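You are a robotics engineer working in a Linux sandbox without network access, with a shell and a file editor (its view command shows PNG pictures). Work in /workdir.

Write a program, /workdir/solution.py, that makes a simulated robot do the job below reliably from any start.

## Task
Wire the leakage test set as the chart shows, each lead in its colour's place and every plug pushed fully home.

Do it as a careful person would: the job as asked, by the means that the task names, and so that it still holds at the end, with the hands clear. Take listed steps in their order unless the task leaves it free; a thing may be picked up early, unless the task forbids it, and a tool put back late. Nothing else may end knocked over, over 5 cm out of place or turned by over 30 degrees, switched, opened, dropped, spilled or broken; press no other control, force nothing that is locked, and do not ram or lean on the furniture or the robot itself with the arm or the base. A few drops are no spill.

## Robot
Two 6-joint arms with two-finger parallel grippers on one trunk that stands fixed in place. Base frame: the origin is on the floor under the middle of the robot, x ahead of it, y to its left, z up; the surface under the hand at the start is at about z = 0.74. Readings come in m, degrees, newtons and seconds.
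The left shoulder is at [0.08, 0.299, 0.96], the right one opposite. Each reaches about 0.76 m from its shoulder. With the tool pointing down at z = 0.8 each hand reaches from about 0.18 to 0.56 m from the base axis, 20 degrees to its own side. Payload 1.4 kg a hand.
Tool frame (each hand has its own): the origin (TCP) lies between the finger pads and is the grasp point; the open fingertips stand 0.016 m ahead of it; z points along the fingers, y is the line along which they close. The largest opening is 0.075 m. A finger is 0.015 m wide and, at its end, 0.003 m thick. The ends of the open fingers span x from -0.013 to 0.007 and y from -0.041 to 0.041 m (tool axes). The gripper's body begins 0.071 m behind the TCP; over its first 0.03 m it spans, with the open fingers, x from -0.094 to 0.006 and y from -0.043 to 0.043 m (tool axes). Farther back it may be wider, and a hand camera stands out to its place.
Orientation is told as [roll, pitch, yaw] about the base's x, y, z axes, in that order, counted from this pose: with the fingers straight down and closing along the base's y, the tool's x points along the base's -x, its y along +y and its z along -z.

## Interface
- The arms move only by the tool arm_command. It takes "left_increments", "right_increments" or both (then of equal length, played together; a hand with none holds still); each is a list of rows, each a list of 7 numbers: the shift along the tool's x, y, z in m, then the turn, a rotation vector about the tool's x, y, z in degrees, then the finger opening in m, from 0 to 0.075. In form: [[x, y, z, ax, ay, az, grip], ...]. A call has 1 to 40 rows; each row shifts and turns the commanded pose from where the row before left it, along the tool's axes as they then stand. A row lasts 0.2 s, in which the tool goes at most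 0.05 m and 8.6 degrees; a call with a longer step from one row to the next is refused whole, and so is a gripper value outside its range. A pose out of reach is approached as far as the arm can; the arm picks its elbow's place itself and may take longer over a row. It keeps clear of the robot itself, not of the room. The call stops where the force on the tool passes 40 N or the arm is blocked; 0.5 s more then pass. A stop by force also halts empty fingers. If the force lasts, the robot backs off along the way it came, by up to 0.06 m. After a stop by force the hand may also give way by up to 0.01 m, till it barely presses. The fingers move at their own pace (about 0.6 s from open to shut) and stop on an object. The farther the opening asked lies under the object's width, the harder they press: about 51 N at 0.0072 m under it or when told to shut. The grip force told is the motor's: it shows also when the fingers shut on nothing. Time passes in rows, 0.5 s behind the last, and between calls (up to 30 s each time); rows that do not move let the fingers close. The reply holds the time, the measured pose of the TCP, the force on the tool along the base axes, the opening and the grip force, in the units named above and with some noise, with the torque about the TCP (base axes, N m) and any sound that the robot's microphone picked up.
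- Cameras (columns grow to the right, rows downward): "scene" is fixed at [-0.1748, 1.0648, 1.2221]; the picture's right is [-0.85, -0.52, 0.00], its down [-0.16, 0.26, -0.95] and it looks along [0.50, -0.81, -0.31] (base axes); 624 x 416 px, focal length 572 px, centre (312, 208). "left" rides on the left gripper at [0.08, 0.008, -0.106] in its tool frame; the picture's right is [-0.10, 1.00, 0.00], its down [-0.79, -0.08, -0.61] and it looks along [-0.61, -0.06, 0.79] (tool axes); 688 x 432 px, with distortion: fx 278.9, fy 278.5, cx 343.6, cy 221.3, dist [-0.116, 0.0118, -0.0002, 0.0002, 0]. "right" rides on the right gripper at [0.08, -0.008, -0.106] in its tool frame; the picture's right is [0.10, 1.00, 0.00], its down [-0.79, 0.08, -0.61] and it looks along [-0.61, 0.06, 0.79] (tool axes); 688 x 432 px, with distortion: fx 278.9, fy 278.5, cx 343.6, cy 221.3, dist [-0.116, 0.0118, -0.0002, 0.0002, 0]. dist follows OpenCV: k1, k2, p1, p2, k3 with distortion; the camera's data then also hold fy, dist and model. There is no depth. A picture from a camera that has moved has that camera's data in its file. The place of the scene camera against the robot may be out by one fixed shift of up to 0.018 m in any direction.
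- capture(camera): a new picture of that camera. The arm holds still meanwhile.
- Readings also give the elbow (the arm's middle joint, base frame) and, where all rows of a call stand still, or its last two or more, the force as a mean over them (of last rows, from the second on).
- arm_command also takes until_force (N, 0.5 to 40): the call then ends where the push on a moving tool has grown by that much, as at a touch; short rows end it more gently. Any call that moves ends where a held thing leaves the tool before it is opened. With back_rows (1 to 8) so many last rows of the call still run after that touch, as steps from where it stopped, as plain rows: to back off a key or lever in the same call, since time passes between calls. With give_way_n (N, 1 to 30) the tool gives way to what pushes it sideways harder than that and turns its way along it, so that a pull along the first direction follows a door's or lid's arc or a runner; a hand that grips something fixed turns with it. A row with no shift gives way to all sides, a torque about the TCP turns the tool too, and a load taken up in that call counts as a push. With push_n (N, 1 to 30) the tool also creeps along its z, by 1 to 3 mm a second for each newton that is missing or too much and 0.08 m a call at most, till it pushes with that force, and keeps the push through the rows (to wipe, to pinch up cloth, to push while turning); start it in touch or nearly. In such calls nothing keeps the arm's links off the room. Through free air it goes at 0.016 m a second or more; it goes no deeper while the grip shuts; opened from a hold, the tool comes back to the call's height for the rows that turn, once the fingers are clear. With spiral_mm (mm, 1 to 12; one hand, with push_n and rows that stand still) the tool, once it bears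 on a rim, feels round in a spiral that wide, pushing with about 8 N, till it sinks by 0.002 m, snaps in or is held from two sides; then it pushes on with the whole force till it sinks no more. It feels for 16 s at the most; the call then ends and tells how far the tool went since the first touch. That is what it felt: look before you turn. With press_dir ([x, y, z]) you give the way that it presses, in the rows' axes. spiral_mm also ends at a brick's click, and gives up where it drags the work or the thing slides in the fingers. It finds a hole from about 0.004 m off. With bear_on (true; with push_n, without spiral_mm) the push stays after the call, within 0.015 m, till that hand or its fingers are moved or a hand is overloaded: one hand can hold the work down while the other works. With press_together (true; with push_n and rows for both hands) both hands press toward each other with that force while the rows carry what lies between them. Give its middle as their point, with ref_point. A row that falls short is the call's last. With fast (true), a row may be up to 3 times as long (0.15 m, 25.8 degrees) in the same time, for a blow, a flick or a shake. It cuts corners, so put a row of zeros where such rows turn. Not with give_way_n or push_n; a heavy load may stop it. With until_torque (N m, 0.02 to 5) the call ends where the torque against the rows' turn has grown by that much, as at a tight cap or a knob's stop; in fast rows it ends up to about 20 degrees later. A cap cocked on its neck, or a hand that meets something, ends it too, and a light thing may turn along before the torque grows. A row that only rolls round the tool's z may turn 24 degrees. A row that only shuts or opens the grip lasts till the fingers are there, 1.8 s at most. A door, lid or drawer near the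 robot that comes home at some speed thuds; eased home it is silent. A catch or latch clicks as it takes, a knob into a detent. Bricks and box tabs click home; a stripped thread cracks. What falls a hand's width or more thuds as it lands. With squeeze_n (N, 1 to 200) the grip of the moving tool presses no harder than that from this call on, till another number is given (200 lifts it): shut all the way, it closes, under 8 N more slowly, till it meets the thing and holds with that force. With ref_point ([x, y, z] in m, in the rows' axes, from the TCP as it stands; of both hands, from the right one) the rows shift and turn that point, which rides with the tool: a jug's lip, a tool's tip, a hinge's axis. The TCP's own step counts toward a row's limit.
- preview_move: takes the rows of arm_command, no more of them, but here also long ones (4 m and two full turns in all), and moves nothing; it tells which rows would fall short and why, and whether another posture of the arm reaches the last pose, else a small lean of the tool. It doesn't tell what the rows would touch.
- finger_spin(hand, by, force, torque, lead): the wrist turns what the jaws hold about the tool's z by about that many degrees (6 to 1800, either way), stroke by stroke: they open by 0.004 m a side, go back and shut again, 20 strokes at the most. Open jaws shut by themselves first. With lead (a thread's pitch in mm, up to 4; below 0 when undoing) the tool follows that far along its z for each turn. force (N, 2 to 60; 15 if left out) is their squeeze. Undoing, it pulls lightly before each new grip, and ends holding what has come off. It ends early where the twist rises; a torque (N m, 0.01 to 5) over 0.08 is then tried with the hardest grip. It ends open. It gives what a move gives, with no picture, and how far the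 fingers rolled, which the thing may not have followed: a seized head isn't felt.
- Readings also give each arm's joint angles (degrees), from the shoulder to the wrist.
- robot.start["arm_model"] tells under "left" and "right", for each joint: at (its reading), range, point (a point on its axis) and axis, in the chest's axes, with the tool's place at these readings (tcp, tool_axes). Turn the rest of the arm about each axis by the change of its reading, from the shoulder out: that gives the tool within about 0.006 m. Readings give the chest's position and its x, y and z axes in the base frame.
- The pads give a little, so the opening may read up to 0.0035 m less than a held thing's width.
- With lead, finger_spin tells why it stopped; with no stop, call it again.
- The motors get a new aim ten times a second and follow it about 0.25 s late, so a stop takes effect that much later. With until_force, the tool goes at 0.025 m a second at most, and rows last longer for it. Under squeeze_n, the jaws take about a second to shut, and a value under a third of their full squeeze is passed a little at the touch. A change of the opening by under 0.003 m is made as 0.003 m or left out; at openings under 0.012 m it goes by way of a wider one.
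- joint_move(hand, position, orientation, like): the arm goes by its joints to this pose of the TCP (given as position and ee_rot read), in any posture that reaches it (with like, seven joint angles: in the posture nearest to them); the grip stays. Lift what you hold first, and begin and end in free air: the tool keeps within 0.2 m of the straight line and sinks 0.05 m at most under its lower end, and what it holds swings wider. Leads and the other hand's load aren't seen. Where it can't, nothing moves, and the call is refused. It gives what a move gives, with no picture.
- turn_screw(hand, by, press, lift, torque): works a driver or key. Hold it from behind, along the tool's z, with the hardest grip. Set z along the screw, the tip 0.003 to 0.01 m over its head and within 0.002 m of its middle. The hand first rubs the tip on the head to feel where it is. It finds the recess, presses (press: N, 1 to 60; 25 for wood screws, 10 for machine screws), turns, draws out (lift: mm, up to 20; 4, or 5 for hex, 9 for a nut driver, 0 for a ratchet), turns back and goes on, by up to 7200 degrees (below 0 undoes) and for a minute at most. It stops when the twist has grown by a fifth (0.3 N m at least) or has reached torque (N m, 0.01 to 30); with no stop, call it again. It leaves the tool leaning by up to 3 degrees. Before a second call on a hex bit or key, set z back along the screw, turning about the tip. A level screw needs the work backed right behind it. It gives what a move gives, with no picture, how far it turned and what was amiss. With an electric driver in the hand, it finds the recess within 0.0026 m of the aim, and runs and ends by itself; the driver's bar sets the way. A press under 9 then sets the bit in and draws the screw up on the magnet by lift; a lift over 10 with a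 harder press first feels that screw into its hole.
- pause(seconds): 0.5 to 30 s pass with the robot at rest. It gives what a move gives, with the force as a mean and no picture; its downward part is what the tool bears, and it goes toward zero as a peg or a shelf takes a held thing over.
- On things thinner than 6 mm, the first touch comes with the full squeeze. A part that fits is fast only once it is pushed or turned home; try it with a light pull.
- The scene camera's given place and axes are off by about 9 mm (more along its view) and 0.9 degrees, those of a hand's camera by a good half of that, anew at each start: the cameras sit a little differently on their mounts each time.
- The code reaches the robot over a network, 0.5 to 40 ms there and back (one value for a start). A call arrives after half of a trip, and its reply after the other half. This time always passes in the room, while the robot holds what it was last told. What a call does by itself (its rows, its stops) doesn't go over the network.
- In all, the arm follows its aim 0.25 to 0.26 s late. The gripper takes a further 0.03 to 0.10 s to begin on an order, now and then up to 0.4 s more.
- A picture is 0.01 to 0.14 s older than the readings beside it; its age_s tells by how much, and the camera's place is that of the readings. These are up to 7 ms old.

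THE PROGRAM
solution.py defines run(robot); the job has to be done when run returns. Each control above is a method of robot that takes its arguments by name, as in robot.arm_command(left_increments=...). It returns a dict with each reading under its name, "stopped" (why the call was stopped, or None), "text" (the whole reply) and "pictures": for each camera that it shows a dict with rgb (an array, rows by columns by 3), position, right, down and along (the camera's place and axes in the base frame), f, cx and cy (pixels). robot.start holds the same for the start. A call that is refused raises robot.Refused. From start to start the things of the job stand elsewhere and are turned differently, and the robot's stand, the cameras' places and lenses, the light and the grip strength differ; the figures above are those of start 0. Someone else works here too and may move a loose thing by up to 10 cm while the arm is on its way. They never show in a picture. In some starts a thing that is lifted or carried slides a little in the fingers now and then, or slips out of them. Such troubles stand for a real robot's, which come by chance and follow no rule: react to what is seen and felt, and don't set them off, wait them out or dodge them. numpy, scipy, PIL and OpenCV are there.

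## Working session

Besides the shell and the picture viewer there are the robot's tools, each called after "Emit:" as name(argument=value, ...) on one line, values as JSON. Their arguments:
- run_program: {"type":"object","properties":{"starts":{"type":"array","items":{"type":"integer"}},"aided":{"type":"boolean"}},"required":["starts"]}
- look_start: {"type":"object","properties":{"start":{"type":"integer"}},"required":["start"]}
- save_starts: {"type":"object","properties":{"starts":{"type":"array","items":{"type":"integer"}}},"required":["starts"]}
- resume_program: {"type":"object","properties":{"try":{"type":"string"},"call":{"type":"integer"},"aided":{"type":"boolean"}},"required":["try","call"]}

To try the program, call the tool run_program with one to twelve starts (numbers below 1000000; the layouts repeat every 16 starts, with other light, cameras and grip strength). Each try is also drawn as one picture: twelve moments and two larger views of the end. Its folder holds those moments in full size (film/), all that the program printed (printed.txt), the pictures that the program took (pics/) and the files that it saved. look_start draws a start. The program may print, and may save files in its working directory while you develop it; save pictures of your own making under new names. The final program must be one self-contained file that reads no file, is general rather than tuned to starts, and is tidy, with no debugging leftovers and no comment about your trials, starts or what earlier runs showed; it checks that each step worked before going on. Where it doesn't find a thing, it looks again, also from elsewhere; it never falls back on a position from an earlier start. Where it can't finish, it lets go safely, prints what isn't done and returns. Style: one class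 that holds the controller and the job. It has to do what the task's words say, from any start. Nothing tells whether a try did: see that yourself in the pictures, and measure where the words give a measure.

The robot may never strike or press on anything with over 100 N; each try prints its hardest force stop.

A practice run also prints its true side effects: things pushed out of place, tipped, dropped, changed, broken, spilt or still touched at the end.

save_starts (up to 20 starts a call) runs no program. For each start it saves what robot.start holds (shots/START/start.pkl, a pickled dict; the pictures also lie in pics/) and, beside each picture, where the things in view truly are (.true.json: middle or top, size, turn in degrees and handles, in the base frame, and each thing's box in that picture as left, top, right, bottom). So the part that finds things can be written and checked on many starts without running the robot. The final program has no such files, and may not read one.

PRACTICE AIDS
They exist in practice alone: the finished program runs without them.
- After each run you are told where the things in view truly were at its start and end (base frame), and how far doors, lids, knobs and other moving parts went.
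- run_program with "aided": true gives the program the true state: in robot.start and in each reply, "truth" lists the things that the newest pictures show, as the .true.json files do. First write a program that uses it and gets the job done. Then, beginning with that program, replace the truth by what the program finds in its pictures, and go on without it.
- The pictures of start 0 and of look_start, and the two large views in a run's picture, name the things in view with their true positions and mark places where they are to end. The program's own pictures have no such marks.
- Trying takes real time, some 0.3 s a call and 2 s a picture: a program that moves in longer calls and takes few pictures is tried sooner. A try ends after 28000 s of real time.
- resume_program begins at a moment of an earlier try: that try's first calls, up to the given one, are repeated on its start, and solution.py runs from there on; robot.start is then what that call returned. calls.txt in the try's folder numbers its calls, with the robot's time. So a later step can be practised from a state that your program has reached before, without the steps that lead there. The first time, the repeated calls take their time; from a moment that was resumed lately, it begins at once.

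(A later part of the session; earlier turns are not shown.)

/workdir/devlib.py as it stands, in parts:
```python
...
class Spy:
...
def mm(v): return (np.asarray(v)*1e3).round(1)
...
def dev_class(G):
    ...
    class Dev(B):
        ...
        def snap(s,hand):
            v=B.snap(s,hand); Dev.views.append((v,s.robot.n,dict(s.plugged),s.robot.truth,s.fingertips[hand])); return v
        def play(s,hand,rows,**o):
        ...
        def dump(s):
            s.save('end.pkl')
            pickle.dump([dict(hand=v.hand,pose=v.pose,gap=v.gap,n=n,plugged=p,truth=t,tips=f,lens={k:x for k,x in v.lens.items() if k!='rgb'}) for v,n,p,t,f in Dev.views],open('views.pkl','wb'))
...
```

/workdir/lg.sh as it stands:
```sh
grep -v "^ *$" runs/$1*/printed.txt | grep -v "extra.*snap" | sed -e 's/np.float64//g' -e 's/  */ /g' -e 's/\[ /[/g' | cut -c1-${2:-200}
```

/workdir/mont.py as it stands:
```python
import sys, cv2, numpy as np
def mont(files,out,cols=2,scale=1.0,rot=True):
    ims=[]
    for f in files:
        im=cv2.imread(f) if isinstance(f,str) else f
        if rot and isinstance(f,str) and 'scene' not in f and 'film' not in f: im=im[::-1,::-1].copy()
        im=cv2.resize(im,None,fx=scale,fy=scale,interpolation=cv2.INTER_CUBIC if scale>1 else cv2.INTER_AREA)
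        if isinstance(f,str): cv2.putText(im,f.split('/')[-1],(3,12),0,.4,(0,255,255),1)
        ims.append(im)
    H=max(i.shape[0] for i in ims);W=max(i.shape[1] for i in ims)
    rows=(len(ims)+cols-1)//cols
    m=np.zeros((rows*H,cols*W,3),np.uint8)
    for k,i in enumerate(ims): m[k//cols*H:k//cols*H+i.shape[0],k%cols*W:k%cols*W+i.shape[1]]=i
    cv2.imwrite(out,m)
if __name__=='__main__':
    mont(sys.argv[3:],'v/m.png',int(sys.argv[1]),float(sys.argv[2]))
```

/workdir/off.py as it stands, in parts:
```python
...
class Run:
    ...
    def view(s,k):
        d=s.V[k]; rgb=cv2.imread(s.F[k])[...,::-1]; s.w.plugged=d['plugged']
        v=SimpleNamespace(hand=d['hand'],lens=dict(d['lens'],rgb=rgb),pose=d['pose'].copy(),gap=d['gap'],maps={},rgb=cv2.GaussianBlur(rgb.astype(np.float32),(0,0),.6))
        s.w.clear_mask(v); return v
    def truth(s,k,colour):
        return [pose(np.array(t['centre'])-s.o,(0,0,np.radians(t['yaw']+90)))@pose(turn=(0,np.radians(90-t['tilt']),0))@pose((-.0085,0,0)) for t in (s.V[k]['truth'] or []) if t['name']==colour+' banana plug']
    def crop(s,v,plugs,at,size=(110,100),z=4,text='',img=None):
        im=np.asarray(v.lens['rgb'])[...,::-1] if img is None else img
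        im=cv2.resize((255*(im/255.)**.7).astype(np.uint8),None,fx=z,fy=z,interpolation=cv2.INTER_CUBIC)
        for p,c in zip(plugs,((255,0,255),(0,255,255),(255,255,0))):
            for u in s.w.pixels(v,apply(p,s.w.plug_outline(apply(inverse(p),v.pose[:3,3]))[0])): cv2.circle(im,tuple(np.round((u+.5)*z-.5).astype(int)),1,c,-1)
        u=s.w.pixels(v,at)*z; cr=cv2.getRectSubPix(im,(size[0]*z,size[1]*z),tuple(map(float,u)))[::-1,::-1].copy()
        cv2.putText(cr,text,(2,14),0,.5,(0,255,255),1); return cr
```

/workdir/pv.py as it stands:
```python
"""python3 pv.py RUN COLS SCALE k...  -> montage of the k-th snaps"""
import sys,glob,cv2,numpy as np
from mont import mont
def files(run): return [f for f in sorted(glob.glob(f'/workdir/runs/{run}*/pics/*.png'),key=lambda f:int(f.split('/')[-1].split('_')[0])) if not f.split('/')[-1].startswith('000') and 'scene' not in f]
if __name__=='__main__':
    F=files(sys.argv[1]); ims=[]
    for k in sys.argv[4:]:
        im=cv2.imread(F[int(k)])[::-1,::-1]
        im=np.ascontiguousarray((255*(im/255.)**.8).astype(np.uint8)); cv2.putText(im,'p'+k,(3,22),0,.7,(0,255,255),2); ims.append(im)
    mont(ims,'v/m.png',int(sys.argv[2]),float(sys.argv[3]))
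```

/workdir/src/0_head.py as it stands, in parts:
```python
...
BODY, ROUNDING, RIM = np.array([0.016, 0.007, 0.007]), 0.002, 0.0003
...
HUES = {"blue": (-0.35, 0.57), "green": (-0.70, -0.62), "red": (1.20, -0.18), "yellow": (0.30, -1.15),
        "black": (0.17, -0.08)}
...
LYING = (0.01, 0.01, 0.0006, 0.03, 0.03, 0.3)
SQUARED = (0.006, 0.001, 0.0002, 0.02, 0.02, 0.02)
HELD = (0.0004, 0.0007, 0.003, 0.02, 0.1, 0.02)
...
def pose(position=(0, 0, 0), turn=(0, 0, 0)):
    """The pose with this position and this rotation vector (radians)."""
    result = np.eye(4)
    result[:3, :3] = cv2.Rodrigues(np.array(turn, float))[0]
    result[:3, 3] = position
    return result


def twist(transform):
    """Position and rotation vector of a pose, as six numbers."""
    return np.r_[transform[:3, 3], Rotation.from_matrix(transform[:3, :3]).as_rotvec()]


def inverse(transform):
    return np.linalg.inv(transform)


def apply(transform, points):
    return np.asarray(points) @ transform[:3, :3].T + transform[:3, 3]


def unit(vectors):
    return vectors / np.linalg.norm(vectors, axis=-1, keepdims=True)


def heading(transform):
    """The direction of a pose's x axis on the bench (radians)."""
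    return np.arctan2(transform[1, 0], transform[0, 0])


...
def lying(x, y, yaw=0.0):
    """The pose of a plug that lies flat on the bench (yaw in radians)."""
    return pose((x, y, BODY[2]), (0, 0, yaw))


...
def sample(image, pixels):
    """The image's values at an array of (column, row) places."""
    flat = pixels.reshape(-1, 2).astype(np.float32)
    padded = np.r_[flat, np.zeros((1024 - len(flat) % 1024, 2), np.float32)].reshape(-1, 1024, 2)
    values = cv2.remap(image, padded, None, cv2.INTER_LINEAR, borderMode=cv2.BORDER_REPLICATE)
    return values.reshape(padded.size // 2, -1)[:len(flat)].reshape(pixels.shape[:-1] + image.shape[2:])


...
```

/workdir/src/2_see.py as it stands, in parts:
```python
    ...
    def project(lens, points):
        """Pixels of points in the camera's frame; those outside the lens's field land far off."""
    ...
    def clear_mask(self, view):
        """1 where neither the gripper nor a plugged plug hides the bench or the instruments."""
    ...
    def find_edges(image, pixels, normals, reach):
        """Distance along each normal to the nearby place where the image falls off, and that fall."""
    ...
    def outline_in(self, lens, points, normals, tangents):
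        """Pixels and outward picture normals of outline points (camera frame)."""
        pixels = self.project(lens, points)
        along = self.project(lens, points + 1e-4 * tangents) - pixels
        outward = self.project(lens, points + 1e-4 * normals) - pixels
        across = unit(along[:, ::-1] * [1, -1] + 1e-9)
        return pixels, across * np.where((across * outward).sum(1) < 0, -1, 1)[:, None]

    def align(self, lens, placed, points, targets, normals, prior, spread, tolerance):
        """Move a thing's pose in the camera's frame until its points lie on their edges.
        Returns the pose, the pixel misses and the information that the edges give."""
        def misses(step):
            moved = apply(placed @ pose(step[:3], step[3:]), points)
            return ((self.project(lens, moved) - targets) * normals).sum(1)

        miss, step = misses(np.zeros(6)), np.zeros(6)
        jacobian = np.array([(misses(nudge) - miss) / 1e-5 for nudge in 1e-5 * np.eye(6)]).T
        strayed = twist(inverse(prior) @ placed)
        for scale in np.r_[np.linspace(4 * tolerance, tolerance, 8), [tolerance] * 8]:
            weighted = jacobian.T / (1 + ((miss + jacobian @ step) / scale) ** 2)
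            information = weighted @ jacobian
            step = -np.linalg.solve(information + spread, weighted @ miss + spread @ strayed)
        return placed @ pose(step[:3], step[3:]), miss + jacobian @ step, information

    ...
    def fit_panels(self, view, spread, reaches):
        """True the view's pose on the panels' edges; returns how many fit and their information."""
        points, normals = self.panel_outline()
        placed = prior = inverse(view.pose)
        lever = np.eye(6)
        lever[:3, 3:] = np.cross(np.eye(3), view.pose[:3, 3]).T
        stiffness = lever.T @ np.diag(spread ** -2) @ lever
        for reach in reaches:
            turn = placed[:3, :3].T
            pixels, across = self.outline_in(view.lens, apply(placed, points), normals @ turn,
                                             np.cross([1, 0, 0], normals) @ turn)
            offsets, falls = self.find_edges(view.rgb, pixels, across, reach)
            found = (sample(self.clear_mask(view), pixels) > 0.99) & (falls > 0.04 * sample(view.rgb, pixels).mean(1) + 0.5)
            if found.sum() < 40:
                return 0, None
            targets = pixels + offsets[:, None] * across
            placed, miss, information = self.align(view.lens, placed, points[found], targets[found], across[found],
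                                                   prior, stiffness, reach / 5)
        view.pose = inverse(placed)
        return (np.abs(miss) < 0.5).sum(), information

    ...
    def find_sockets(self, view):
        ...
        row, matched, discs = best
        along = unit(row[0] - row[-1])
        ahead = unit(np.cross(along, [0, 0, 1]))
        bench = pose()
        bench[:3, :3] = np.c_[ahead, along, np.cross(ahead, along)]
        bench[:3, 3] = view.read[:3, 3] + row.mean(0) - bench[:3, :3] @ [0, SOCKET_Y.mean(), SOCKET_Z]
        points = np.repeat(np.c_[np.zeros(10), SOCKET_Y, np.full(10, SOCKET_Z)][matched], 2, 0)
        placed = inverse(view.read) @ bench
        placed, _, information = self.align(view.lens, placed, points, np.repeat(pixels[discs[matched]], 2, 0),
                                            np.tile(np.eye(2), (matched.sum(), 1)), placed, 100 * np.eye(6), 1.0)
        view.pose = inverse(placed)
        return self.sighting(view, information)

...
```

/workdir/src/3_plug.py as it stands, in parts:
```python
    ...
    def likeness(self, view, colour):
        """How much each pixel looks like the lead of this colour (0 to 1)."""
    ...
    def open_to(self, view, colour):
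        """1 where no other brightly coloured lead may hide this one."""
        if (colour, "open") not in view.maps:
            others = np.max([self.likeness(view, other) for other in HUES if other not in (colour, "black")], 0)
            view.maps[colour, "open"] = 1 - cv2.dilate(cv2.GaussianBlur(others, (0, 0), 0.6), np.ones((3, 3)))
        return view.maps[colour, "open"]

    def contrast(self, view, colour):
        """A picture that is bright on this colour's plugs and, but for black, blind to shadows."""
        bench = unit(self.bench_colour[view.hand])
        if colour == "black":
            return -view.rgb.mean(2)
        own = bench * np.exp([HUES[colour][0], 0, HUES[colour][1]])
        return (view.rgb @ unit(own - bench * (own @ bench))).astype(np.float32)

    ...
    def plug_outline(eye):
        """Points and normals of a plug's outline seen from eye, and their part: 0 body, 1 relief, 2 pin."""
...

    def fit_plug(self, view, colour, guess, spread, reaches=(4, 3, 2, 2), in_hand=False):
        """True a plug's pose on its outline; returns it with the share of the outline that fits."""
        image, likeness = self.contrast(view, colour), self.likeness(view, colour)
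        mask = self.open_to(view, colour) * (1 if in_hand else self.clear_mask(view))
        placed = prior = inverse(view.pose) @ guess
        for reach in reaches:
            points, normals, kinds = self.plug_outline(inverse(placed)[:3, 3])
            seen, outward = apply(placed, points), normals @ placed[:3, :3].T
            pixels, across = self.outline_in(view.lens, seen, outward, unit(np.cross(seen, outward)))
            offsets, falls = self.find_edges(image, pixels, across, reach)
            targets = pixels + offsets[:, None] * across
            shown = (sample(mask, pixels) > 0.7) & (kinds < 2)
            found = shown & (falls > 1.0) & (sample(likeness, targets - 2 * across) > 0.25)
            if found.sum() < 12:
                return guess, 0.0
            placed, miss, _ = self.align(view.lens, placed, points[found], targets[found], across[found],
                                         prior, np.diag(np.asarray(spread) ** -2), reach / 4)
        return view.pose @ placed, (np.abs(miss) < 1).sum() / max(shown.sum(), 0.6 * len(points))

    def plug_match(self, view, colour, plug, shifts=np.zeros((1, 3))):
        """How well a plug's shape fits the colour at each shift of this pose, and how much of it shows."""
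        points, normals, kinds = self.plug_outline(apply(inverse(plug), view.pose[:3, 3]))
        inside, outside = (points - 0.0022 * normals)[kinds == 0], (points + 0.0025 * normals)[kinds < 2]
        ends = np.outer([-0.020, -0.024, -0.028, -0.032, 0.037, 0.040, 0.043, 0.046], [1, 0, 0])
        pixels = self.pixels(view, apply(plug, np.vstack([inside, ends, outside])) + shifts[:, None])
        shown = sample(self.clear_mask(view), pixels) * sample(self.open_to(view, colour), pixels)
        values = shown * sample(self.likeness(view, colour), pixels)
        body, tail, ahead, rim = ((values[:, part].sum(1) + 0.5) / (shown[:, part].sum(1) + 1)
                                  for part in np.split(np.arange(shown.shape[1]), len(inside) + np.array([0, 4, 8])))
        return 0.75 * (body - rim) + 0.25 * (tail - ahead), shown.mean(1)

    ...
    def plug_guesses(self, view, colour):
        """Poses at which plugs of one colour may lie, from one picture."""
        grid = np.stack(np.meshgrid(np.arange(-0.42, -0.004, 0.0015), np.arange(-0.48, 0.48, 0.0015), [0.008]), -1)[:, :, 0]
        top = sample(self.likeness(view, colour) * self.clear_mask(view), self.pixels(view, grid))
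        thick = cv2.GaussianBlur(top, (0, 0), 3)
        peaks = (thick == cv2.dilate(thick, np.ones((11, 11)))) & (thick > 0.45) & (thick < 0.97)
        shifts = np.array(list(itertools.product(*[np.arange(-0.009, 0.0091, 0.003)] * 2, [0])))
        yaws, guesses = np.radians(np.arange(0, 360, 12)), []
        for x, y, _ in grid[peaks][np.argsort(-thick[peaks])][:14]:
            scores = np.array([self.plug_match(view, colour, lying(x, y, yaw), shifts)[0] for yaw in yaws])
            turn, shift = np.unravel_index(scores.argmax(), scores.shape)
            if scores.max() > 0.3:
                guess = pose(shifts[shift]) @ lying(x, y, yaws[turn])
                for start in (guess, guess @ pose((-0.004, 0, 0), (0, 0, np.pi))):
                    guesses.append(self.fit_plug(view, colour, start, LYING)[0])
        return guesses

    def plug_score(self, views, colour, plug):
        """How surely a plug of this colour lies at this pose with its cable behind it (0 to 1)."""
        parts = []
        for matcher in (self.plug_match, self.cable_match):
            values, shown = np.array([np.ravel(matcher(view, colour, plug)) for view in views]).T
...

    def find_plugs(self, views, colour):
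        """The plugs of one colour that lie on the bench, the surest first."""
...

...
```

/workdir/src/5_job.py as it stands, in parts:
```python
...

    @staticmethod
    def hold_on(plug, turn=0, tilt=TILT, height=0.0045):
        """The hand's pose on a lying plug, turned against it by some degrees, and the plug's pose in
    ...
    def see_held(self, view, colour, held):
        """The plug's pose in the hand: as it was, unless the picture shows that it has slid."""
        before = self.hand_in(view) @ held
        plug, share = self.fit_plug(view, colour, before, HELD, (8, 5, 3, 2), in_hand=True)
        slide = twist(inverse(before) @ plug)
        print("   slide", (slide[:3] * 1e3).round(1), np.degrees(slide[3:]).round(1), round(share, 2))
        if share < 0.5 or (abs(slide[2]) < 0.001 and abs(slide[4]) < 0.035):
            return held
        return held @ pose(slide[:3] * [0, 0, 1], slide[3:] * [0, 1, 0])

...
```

```bash
cd /workdir; free -m; cat /sys/fs/cgroup/memory.max /sys/fs/cgroup/memory.peak /sys/fs/cgroup/memory.events 2>/dev/null; ls -la runs/014_start8 runs/014_start3 | grep -v state; tail -3 runs/014_start3/calls.txt; tail -4 runs/014_start3/trace.txt; tail -3 runs/014_start8/trace.txt; ls runs/014_start8/pics | wc -l
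```

```text
               total        used        free      shared  buff/cache   available
Mem:            3984         305        3714          13         178        3679
Swap:              0           0           0
runs/014_start3:
total 1992
drwxr-xr-x  4 agent agent    4096 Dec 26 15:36 .
drwxr-xr-x 20 agent agent    4096 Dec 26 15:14 ..
-rw-r--r--  1 agent agent    7475 Jan  1  1970 calls.txt
drwxr-xr-x  2 agent agent    4096 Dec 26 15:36 film
-rw-r--r--  1 agent agent 1730938 Jan  1  1970 film.png
drwxr-xr-x  2 agent agent   12288 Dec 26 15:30 pics
-rw-r--r--  1 agent agent   12861 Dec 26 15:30 printed.txt
-rw-r--r--  1 agent agent     414 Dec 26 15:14 solution.py
-rw-r--r--  1 agent agent   19379 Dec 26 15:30 trace.txt

runs/014_start8:
total 348
drwxr-xr-x  4 agent agent  4096 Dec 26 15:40 .
drwxr-xr-x 20 agent agent  4096 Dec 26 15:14 ..
drwxr-xr-x  2 agent agent 28672 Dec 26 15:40 .link
drwxr-xr-x  2 agent agent 12288 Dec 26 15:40 pics
-rw-r--r--  1 agent agent 15333 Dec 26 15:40 printed.txt
-rw-r--r--  1 agent agent   414 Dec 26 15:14 solution.py
-rw-r--r--  1 agent agent 28593 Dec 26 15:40 trace.txt
332 484.6 s arm_command
333 485.7 s arm_command
334 487.2 s arm_command
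329 481.3 r move<travel<pick<advance 24 [-128.7  140.3   54.4] [ 0 -1  1] g23.8 
331 483.0 r set_grip<pick<advance<advance 2 [-128.9  140.3   54.2] [0 1 1] g0.0 
332 484.6 r move<pick<advance<advance 5 [-125.8  142.4   26.3] [0 0 0] g0.0 
333 485.7 r set_grip<pick<advance<advance 2 [-126.4  142.6   26.1] [0 0 0] g24.1 
463 656.8 r set_grip<overview<locate<advance 2 [-126.8   98.9  134.7] [ 1  1 -1] g75.0 
464 660.1 r move<travel<overview<locate 13 [-189.5 -152.3  149.9] [1 0 0] g75.0 
466 663.6 r move<travel<overview<locate 6 [-120.9  -81.8  151.7] [-3 -1 -1] g75.0 
218
```

View /workdir/runs/014_start7/film.png

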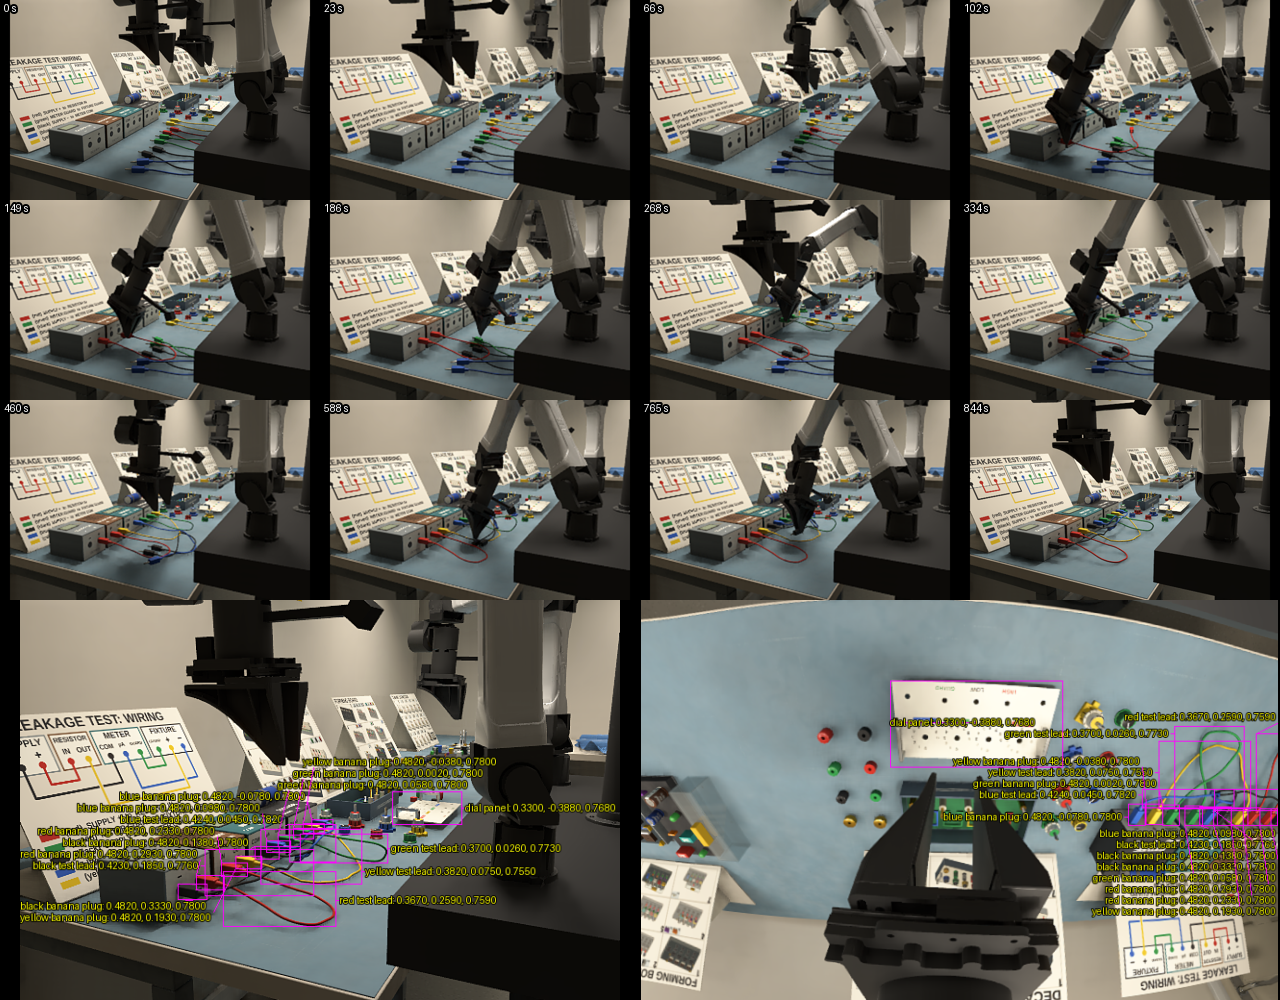

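```bash
cd /workdir; python3 - <<'E'
s=open('devlib.py').read()
s=s.replace("Dev.views.append((v,s.robot.n,","[(o[0].__dict__.pop('rgb',None),o[0].maps.clear(),o[0].lens.pop('rgb',None)) for o in Dev.views[-14:-13]]; Dev.views.append((v,s.robot.n,")
open('devlib.py','w').write(s)
E
cat > sm.py <<'E'
"""compact summary of runs: python3 sm.py PREFIX"""
import sys,glob,re,numpy as np
for d in sorted(glob.glob('/workdir/runs/'+sys.argv[1]+'*')):
    print('==',d.split('/')[-1]); out=''
    for l in open(d+'/printed.txt'):
        l=re.sub(r'\s+',' ',l).replace('[ ','[').strip(); w=l.split()
        if not w: continue
        err=re.search(r'err \[(.*?)\] (\S+) tilt (\S+)',l); e=[float(x) for x in err.group(1).split()] if err else None
        q=re.search(r' q(\S+)',l); n=re.search(r' n(\d+) p(\d+)',l); h=re.search(r' h(\S+) p',l)
        if w[0] in('red','green','yellow','blue','black'): print(out) if out else 0; out='%s %s %s t%s/%s%s'%(w[0],w[1],w[2][0],w[3],w[4],'' if w[5]=='True' else ' VIA')
        elif w[0]=='hover': out+=' n%s p%s h%s q%.2f'%(n.group(1),n.group(2),h.group(1),float(q.group(1)))+(' ERR%s'%e if e and np.linalg.norm(e)>3 else '')+(' tilt'+err.group(3) if err and abs(float(err.group(3))-90)>2 else '')
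        elif w[0]=='shut': g=float(re.search(r'gap(\S+)',l).group(1)); out+=' GAP%.0f'%g if abs(g-13.2)>1.2 else ''
        elif w[0]=='hidden': out+=' HID'+w[1] if float(w[1])>.08 else ''
        elif w[0]=='near': last=e
        elif w[0]=='stand': last=None
        elif w[0]=='press':
            k=re.findall(r'(\d+)/\S+?:(\S+?)\(',l); out+=' |%s F%s/%d d%s%s'%(' '.join('%.0f'%x for x in last) if last else '',k[-1][0],len(k),k[-1][1],'' if w[-1]=='True' else ' NOSNAP'); last=None
        elif w[0]=='out':
            s,o=max(eval(l[l.index('['):])); out+=' OUT%s:%.2f/%.1f'%(w[1],s,o*1e3) if s<.7 or o>.001 else ''
        elif w[0]=='[stop]': out+=' STOP%s(%s)'%(w[1],' '.join(w[8:])[-28:])
        elif w[0]=='found': 
            if e and np.linalg.norm(e)>6 and float(q.group(1))>.5: out+=' FALSE:%s p%s q%.2f'%(w[1],n.group(2),float(q.group(1)))
        elif w[0] in('first','way','seen','lifted','slide','in','[extra]'): 
            if w[0]=='[extra]' and 'snap' not in l: out+=' '+l[8:60]
        else: print(out) if out else 0; out=l[:200]
    print(out)
E
python3 sm.py 014
```

```text
== 014_start1
['black', 'red', 'red', 'yellow', 'black', 'blue', 'green', 'green', 'yellow', 'blue'] 48
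red 1 l t0/28 n55 p23 h24 q0.96 |2 1 0 F18/8 d18.4 FALSE:red p30 q0.55 FALSE:red p30 q0.53 FALSE:red p30 q0.51
red 2 l t0/28 n91 p31 h-67 q0.95 |1 1 0 F16/7 d18.6
green 7 l t0/28 n123 p39 h3 q0.97 |1 1 -0 F16/7 d19.4
green 6 l t0/28 n160 p48 h12 q0.96 |1 0 0 F12/5 d3.0 NOSNAP |-2 1 0 F18/8 d16.5
yellow 3 l t0/28 n231 p61 h-32 q1.00 |1 1 -1 F18/8 d19.3 FALSE:yellow p68 q0.65 FALSE:yellow p68 q0.64 FALSE:yellow p68 q0.56
yellow 8 r t0/28 n266 p69 h-55 q0.96 |1 1 -1 F18/8 d19.2
blue 5 l t0/28 n302 p77 h-12 q0.96 |1 1 -1 F16/7 d19.1
blue 9 l t0/28 VIA n341 p88 h38 q0.95 356 {'heard': 'thud'}
blue 9 r t0/28 n368 p95 h-42 q0.37 ERR[2.5, -4.9, -2.9] GAP18 FALSE:blue p98 q0.66
blue 9 r t0/28 n385 p99 h-47 q0.41 ERR[3.6, -7.3, -3.1] GAP18
blue 9 r t0/28 n401 p103 h-50 q0.32 ERR[2.0, -6.0, -3.0] FALSE:blue p105 q0.62
blue 9 r t0/28 n408 p106 h-50 q0.41 ERR[2.6, -6.5, -3.0] GAP18
black 4 l t0/28 n427 p110 h7 q0.92 STOP447(nged by as much as was asked) STOP448(nged by as much as was asked)
black 4 l t0/28 n460 p115 h9 q0.91 |0 0 -0 F18/9 d18.1 FALSE:black p123 q0.52
black 0 l t0/28 n503 p124 h8 q0.90 |1 1 -1 F16/7 d18.3 OUT2:0.96/1.2 OUT4:0.60/0.1 FALSE:blue p135 q0.56
blue 9 r t0/28 n544 p136 h-57 q0.38 ERR[2.5, -6.7, -2.7] tilt86 |2 0 -0 F16/7 d19.7 OUT4:0.63/0.1
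real 2478.84285569191 152.694525097
faulty []
== 014_start3
['black', 'red', 'red', 'yellow', 'black', 'blue', 'green', 'green', 'yellow', 'blue'] 53
red 1 l t0/28 n61 p25 h16 q0.96 |1 1 0 F18/8 d18.1 FALSE:red p32 q0.62 FALSE:red p32 q0.55 FALSE:red p32 q0.55
red 2 l t0/28 n95 p33 h-71 q0.93 |1 1 0 F16/7 d19.0 FALSE:green p40 q0.62 FALSE:green p40 q0.53
green 7 r t0/28 n128 p41 h-9 q0.97 |1 0 -1 F18/8 d18.5
green 6 r t0/28 n177 p51 h10 q0.94 |0 0 -0 F16/7 d18.8
yellow 3 r t0/28 n208 p59 h-13 q0.97 |1 0 -0 F18/8 d20.8 FALSE:yellow p68 q0.67
yellow 8 r t0/28 n249 p69 h-58 q0.96 |0 0 -1 F18/8 d18.6
blue 5 l t0/28 n290 p79 h9 q0.97 |2 1 -1 F18/8 d21.9
blue 9 r t0/28 n330 p88 h37 q0.96
== 014_start7
['black', 'red', 'red', 'yellow', 'black', 'blue', 'green', 'green', 'yellow', 'blue'] 50
red 1 l t0/28 n57 p24 h-10 q1.00 |1 1 -1 F16/7 d19.3 FALSE:red p31 q0.56 FALSE:red p31 q0.53 FALSE:red p31 q0.52
red 2 l t0/28 n89 p32 h-68 q0.97 |1 1 -1 F18/9 d17.6
green 7 l t0/28 n127 p40 h-26 q0.97 |1 1 -0 F16/7 d19.8
green 6 r t0/28 n164 p49 h65 q0.97 |0 -0 -0 F16/7 d20.2
yellow 3 l t0/28 n200 p57 h2 q0.96 |0 1 -1 F18/8 d18.0
yellow 8 r t0/28 n236 p65 h-49 q0.99 |3 0 -2 F19/14 d22.7
blue 5 l t0/28 n276 p73 h22 q0.97 |1 1 -2 F18/8 d19.5 FALSE:blue p82 q0.58
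blue 9 l t0/28 n318 p83 h64 q0.88 |3 1 -1 F18/10 d23.8 FALSE:black p92 q0.53 FALSE:black p94 q0.54 FALSE:black p96 q0.53 FALSE:black p98 q0.52
black 0 l t-30/28 n384 p99 h94 q0.72 ERR[1.1, 3.1, -2.0] tilt86 STOP391(ool passed its limit at 41 N) GAP0 FALSE:black p104 q0.55 FALSE:black p104 q0.53 FALSE:black p106 q0.50
black 4 l t-15/28 n422 p111 h86 q0.68 |-4 1 2 F18/9 d14.6
black 0 l t-15/28 n467 p119 h89 q0.51 ERR[-1.0, 1.9, -2.6] tilt86 |3 1 -1 F19/14 d20.9 OUT4:0.59/-0.4
real 2282.7217724323273 172.646140805
faulty []
== 014_start8
['black', 'red', 'red', 'yellow', 'black', 'blue', 'green', 'green', 'yellow', 'blue'] 51
red 1 l t0/28 n59 p24 h16 q0.97 |0 1 -0 F18/8 d18.6 FALSE:red p32 q0.54 FALSE:red p32 q0.51 FALSE:red p32 q0.51
red 2 l t0/28 n103 p33 h-53 q1.00 |0 0 -0 F18/8 d19.0
green 7 r t0/28 n139 p41 h3 q0.95 |1 -0 0 F16/7 d19.0
green 6 l t0/28 n180 p49 h22 q0.96 |0 1 0 F12/5 d2.5 NOSNAP |-2 0 1 F12/5 d0.5 NOSNAP |-2 1 1 F18/8 d17.5
yellow 3 l t-30/28 n276 p66 h16 q0.80 |2 0 -0 F16/7 d20.3 FALSE:yellow p73 q0.62 FALSE:yellow p73 q0.59
yellow 8 r t0/28 n311 p74 h-38 q1.00 |1 0 -0 F16/7 d18.2
blue 5 l t0/28 n347 p82 h28 q0.96 |1 1 -1 F18/8 d20.0 FALSE:blue p91 q0.58 FALSE:blue p91 q0.52
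blue 9 l t0/28 VIA n395 p94 h37 q0.53 ERR[6.2, 2.6, -2.1] STOP413(nged by as much as was asked) STOP414(ool passed its limit at 49 N) FALSE:blue p98 q0.57
blue 9 r t0/28 n424 p99 h58 q0.90 tilt87 STOP444(nged by as much as was asked) FALSE:blue p103 q0.57
```

```bash
cd /workdir; export OMP_NUM_THREADS=1; python3 pv.py 014_start1 3 0.68 85 88 90 92 93 95 96 111 114; sed -n '/^34[0-9]/p;/^35[0-9]/p' runs/014_start1/trace.txt | sed 's/  */ /g' | cut -c1-100
```

```text
340 482.6 l move<travel<pick<advance 13 [-86. 147.8 55.1] [-2 0 2] g24.3 
342 484.2 l set_grip<pick<advance<advance 2 [-86. 148. 55.] [ 0 -1 1] g0.0 
343 486.2 l move<pick<advance<advance 6 [-87.7 149.4 24. ] [-1 0 1] g0.0 
344 487.5 l set_grip<pick<advance<advance 2 [-88.2 150.2 23.7] [1 0 0] g24.0 
345 489.3 l move<pick<advance<advance 5 [-86.9 151.2 6.7] [0 0 1] g24.0 
346 490.4 l move<settle<pick<advance 2 [-86.6 150.1 4.4] [-1 0 1] g24.0 
347 491.7 l set_grip<pick<advance<advance 2 [-86.7 150.2 4.5] [0 0 3] g12.9 
349 495.0 l move<shift<pick<advance 6 [-100.4 143. 41.4] [ 1 -1 -2] g12.9 
351 513.5 l move<travel<lay_down<advance 30 [-122.7 -203.6 14.8] [-2 2 0] g12.9 
352 515.0 l move<settle<lay_down<advance 2 [-122.6 -206.4 8.4] [-1 1 1] g12.9 
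353 516.2 l move<settle<lay_down<advance 2 [-121.5 -207.1 6.5] [0 0 0] g12.9 
354 517.5 l set_grip<let_go<lay_down<advance 2 [-121.5 -208. 6.4] [1 0 0] g24.0 
355 519.6 l move<shift<let_go<lay_down 7 [-129.3 -207.9 65. ] [ 2 -2 0] g24.0 
356 523.5 l park<use<overview<locate 16 [-271.8 299.3 236.1] [1 0 0] g24.0 
357 525.0 r set_grip<overview<locate<advance 2 [-268.7 -550.9 236.3] [1 0 0] g75.0 
358 528.2 r move<travel<overview<locate 12 [-194. -243. 150.] [-2 0 0] g75.0 
```

View /workdir/v/m.png

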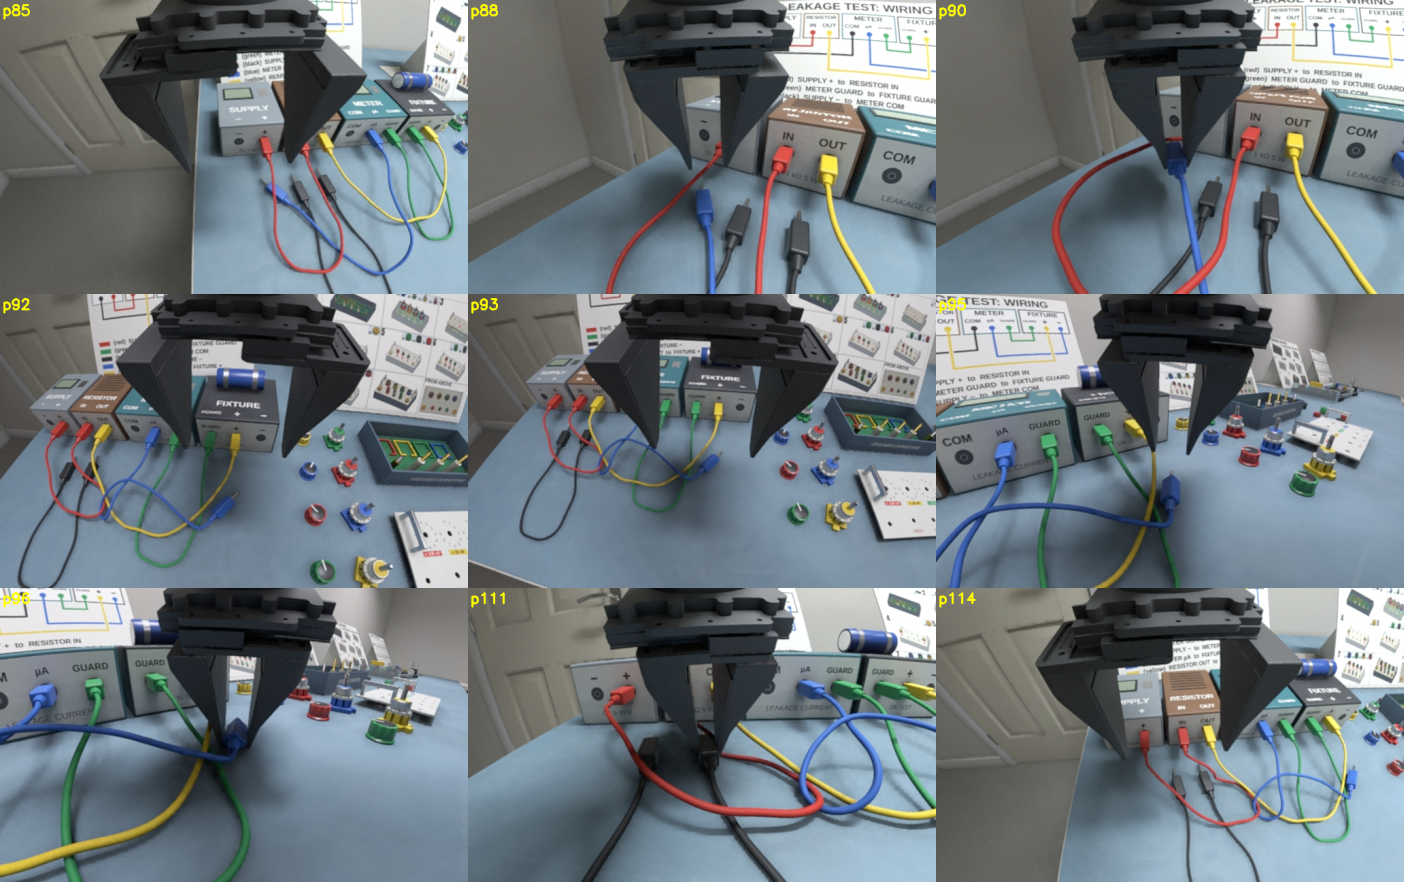

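```bash
cd /workdir; export OMP_NUM_THREADS=1; cat > t6.py <<'E'
from off import *
ims=[]
for run,k,c in (('014_start1',30,'red'),('014_start1',68,'yellow'),('014_start1',98,'blue'),('014_start7',92,'black'),('014_start7',82,'blue'),('014_start7',110,'black')):
    R=Run(run); w=R.w; V=[R.view(k-1),R.view(k)]; P=w.find_plugs(V,c)[:3]
    print(run,k,c,[(mm(p.pose[:2,3]).round().tolist(),round(p.score,2)) for p in P],[mm(t[:3,3]).tolist() for t in R.truth(k,c)])
    for v in V: ims.append(R.crop(v,[p.pose for p in P],np.mean([p.pose[:3,3] for p in P],0),(170,125),2,'%s %d'%(run[-6:],k)))
mont(ims,'v/m.png',4,1.0)
E
python3 t6.py
```

```text
014_start1 30 red [([-123.0, -91.0], np.float32(0.96)), ([-126.0, 154.0], np.float32(0.55)), ([-177.0, 110.0], np.float32(0.52))] [[-16.5, 164.9, 40.0], [-123.3, -91.2, 7.0]]
014_start1 68 yellow [([-123.0, -202.0], np.float32(0.95)), ([-176.0, -123.0], np.float32(0.65)), ([-184.0, -109.0], np.float32(0.64))] [[-16.5, 65.0, 40.0], [-123.9, -202.0, 7.0]]
014_start1 98 blue [([-108.0, -160.0], np.float32(0.83)), ([-125.0, -115.0], np.float32(0.66)), ([-69.0, -17.0], np.float32(0.34))] [[-16.5, -30.0, 40.0], [-95.7, -170.7, 10.0]]
014_start7 92 black [([-133.0, -94.0], np.float32(0.53)), ([-116.0, -101.0], np.float32(0.42)), ([-13.0, 118.0], np.float32(0.37))] [[-141.9, 29.4, 7.0], [-125.3, 50.8, 9.6]]
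014_start7 82 blue [([-170.0, 158.0], np.float32(0.89)), ([-213.0, 77.0], np.float32(0.58)), ([-147.0, -46.0], np.float32(0.33))] [[-16.5, -30.0, 40.1], [-163.1, 172.6, 7.0]]
014_start7 110 black [([-120.0, -414.0], np.float32(0.42)), ([-138.0, -412.0], np.float32(0.32))] [[-142.8, 29.0, 7.0], [-120.6, 52.3, 10.7]]
```

View /workdir/v/m.png

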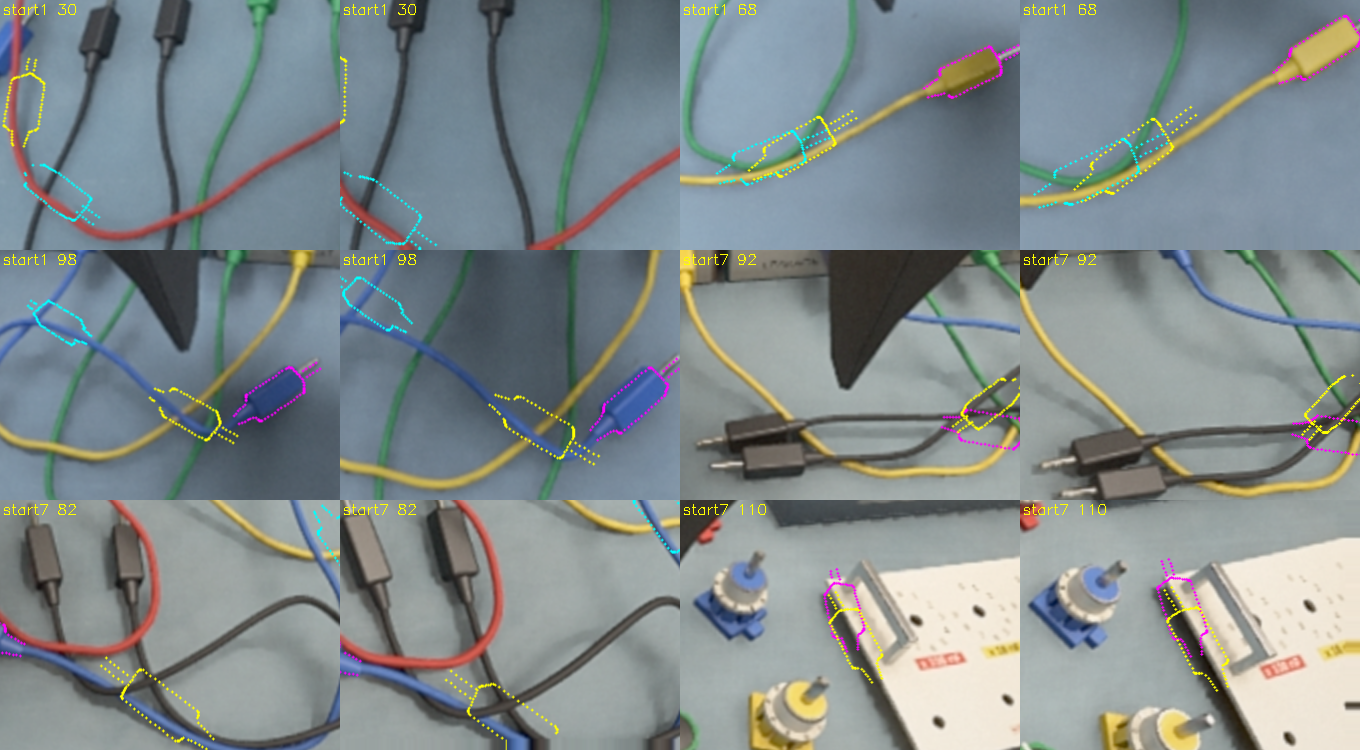

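```bash
cd /workdir; export OMP_NUM_THREADS=1; cp -r src src_014; python3 - <<'E'
def sub(path,*pairs):
    s=open(path).read()
    for a,b in pairs:
        if isinstance(a,tuple):
            i=s.index(a[0]); j=s.index(a[1],i); s=s[:i]+b+s[j:]
        else:
            assert a in s,a; s=s.replace(a,b)
    open(path,'w').write(s)
open('ed.py','w').write('''def sub(path,*pairs):
    s=open(path).read()
    for a,b in pairs:
        if isinstance(a,tuple):
            i=s.index(a[0]); j=s.index(a[1],i) if a[1] else len(s); s=s[:i]+b+s[j:]
        else:
            assert a in s,a; s=s.replace(a,b)
    open(path,'w').write(s)
''')
sub('src/2_see.py',
(("    def align(","        miss, step = misses(np.zeros(6))"),'''    def align(self, edges, placed, prior, spread, tolerance):
        """Move a thing's pose until its points lie on their edges, which are given for each picture as (lens,
        the pose's parent frame in the camera's, points, pixels, normals).  Returns the pose, the pixel misses
        and the information that the edges give."""
        def misses(step):
            moved = placed @ pose(step[:3], step[3:])
            return np.concatenate([((self.project(lens, apply(frame @ moved, points)) - targets) * normals).sum(1)
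                                   for lens, frame, points, targets, normals in edges])

'''),
("""            placed, miss, information = self.align(view.lens, placed, points[found], targets[found], across[found],
                                                   prior, stiffness, reach / 5)
""","""            edges = [(view.lens, pose(), points[found], targets[found], across[found])]
            placed, miss, information = self.align(edges, placed, prior, stiffness, reach / 5)
"""),
(("        placed, _, information = self.align(view.lens, placed, points, np.repeat","        view.pose = inverse(placed)\n        return self.sighting"),
'''        edges = [(view.lens, pose(), points, np.repeat(pixels[discs[matched]], 2, 0), np.tile(np.eye(2), (matched.sum(), 1)))]
        placed, _, information = self.align(edges, placed, placed, 100 * np.eye(6), 1.0)
'''))
sub('src/3_plug.py',
(("    def fit_plug(","    def plug_match("),'''    def plug_edges(self, view, colour, plug, reach, in_hand):
        """The edges that a picture shows near a plug's outline, and how many of them should show."""
        frame = inverse(view.pose)
        points, normals, kinds = self.plug_outline(inverse(frame @ plug)[:3, 3])
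        seen, outward = apply(frame @ plug, points), normals @ (frame @ plug)[:3, :3].T
        pixels, across = self.outline_in(view.lens, seen, outward, unit(np.cross(seen, outward)))
        offsets, falls = self.find_edges(self.contrast(view, colour), pixels, across, reach)
        targets = pixels + offsets[:, None] * across
        shown = (sample(self.open_to(view, colour), pixels) > 0.7) & (kinds < 2)
        shown &= in_hand or sample(self.clear_mask(view), pixels) > 0.7
        found = shown & (falls > 1.0) & (sample(self.likeness(view, colour), targets - 2 * across) > 0.25)
        return (view.lens, frame, points[found], targets[found], across[found]), max(shown.sum(), 0.6 * len(points))

    def fit_plug(self, views, colour, guess, spread, reaches=(4, 3, 2, 2), in_hand=False):
        """True a plug's pose on its outline; returns it with the share of the outline that fits."""
        plug = guess
        for reach in reaches:
            edges, counts = zip(*[self.plug_edges(view, colour, plug, reach, in_hand) for view in views])
            if min(len(edge[2]) for edge in edges) < 12:
                return guess, 0.0
            plug, miss, _ = self.align(edges, plug, guess, np.diag(np.asarray(spread) ** -2), reach / 4)
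        return plug, (np.abs(miss) < 1).sum() / sum(counts)

    def resting(self, views, colour, guess, reaches=(4, 3, 2, 2)):
        """How a plug rests, by two pictures: as guessed unless they show it raised, tipped or rolled."""
        starts = [guess @ pose((0, 0, rise), (roll, 0, 0)) for rise, roll in ((0, 0), (0.002, 0.5), (0.002, -0.5))]
        plug, share = max((self.fit_plug(views, colour, start, PROPPED, reaches) for start in starts), key=lambda fit: fit[1])
        propped = plug[2, 3] > BODY[2] + 0.0016 or abs(plug[2, 0]) > 0.06
        return plug if propped and share > 0.5 and plug[2, 3] > BODY[2] else guess

'''),
(("        bench = unit(self.bench_colour[view.hand])\n        if colour","    @staticmethod\n    def plug_outline"),'''        if (colour, "contrast") not in view.maps:
            bench = unit(self.bench_colour[view.hand])
            own = bench * np.exp([HUES[colour][0], 0, HUES[colour][1]])
            weights = -np.ones(3) / 3 if colour == "black" else unit(own - bench * (own @ bench))
            view.maps[colour, "contrast"] = (view.rgb @ weights).astype(np.float32)
        return view.maps[colour, "contrast"]

'''),
("self.fit_plug(view, colour, start, LYING)","self.fit_plug([view], colour, start, LYING)"))
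sub('src/0_head.py',("SQUARED = (","PROPPED = (0.01, 0.005, 0.005, 0.4, 0.15, 0.3)\nSQUARED = ("))
s=open('src/5_job.py').read().replace("self.fit_plug(view,","self.fit_plug([view],"); open('src/5_job.py','w').write(s)
E
cat > ev.py <<'E'
"""plug finding on the overview pairs of runs"""
from off import *
import sys
def pairs(R):
    z=[abs((d['pose']@d['tips'])[2,3]-.15)<.012 and d['gap']>.07 and d['n']>40 for d in R.V]; k=0
    while k<len(z)-1:
        if z[k] and z[k+1]: yield k+1; k+=2
        else: k+=1
def go(run,only=None):
    R=Run(run); w=R.w; rows=[]
    for k in pairs(R):
        if only and k not in only: continue
        V=[R.view(k-1),R.view(k)]; y=np.mean([v.pose[1,3] for v in V])
        for c in HUES:
            T=[t for t in R.truth(k,c) if t[2,3]<.03 and abs(t[1,3]-y)<.13]
            if not T: continue
            P=w.find_plugs(V,c); used=set()
            for t in T:
                m=[i for i,p in enumerate(P) if np.linalg.norm(apply(p.pose,[.0085,0,0])-apply(t,[.0085,0,0]))<.008 and abs(p.pose[:3,0]@t[:3,0])>.9]
                used|=set(m[:1]); rows.append((run,k,c,'T',P[m[0]].score if m else 0,t,P[m[0]].pose if m else None))
            for i,p in enumerate(P):
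                if i not in used and not any(np.linalg.norm(p.pose[:3,3]-t[:3,3])<.02 for t in R.truth(k,c)): rows.append((run,k,c,'F',p.score,None,p.pose))
    return rows
if __name__=='__main__':
    from multiprocessing import Pool
    rows=sum(Pool(2).map(go,sys.argv[1:]),[]); pickle.dump(rows,open('ev.pkl','wb'))
    T=np.array([r[4] for r in rows if r[3]=='T']); F=np.array([r[4] for r in rows if r[3]=='F'])
    b=[-1,.01,.4,.5,.6,.7,.8,.9,2]; print(b,'\nT',np.histogram(T,b)[0],'\nF',np.histogram(F,b)[0])
    for r in sorted([r for r in rows if r[3]=='T'],key=lambda r:r[4])[:12]: print('T',r[0],r[1],r[2],'%.2f'%r[4],mm(r[5][:3,3]))
    for r in sorted([r for r in rows if r[3]=='F'],key=lambda r:-r[4])[:8]: print('F',r[0],r[1],r[2],'%.2f'%r[4],mm(r[6][:3,3]))
E
cat > t6.py <<'E'
from off import *
ims=[]
for run,k,c in (('014_start7',92,'black'),('014_start7',98,'black'),('014_start1',98,'blue')):
    R=Run(run); w=R.w; V=[R.view(k-1),R.view(k)]
    for t in R.truth(k,c):
        if t[2,3]>.03: continue
        print(run,k,mm(t[:3,3]),[np.round(np.ravel(m(v,c,t)),2).tolist() for m in (w.plug_match,w.cable_match) for v in V])
        g=w.fit_plug(V[1:],c,lying(*t[:2,3],heading(t)),LYING); p=w.resting(V,c,g[0]); print('   flat',mm(g[0][:3,3]),round(g[1],2),'rest',mm(p[:3,3]),np.degrees(twist(inverse(t)@p)[3:]).round(),round(w.plug_score(V,c,p),2))
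    for v in V:
        ims.append(R.crop(v,[],t[:3,3],(170,125),2,'%s %d'%(run[-6:],k))); ims.append(R.crop(v,[],t[:3,3],(170,125),2,img=np.dstack([255*w.likeness(v,c)]*2+[255*(1-w.clear_mask(v))])))
mont(ims[:8],'v/m.png',4,1.0)
E
python3 t6.py
```

```text
014_start7 92 [-141.9   29.4    7. ] [[0.09000000357627869, 1.0], [0.05000000074505806, 1.0], [0.14000000059604645, 0.7699999809265137], [0.2199999988079071, 0.7200000286102295]]
   flat [-143.7   28.5    7. ] 0.38 rest [-143.7   28.5    7. ] [-0. -0. -1.] 0.0
014_start7 92 [-125.3   50.8    9.6] [[0.2199999988079071, 0.9900000095367432], [0.18000000715255737, 0.9900000095367432], [0.029999999329447746, 0.49000000953674316], [0.6499999761581421, 0.5400000214576721]]
   flat [-126.6   53.6    7. ] 0.32 rest [-126.6   53.6    7. ] [-1. -4.  8.] 0.19
014_start7 98 [-141.9   29.4    7. ] [[0.23000000417232513, 1.0], [0.03999999910593033, 1.0], [0.23999999463558197, 0.7699999809265137], [0.25999999046325684, 0.7300000190734863]]
   flat [-139.9   29.8    7. ] 0.35 rest [-139.9   29.8    7. ] [ -0.   0. -12.] 0.1
014_start7 98 [-125.3   50.8    9.6] [[0.17000000178813934, 0.9900000095367432], [0.2199999988079071, 0.9900000095367432], [0.019999999552965164, 0.7699999809265137], [0.029999999329447746, 0.47999998927116394]]
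   flat [-122.7   50.2    7. ] 0.22 rest [-122.7   50.2    7. ] [  0.  -4. -13.] 0.03
014_start1 98 [ -95.7 -170.7   10. ] [[0.05000000074505806, 1.0], [0.009999999776482582, 1.0], [0.0, 1.0], [0.0, 1.0]]
   flat [ -97.  -169.9    7. ] 0.32 rest [ -97.  -169.9    7. ] [-0. -0.  2.] 0.0
```

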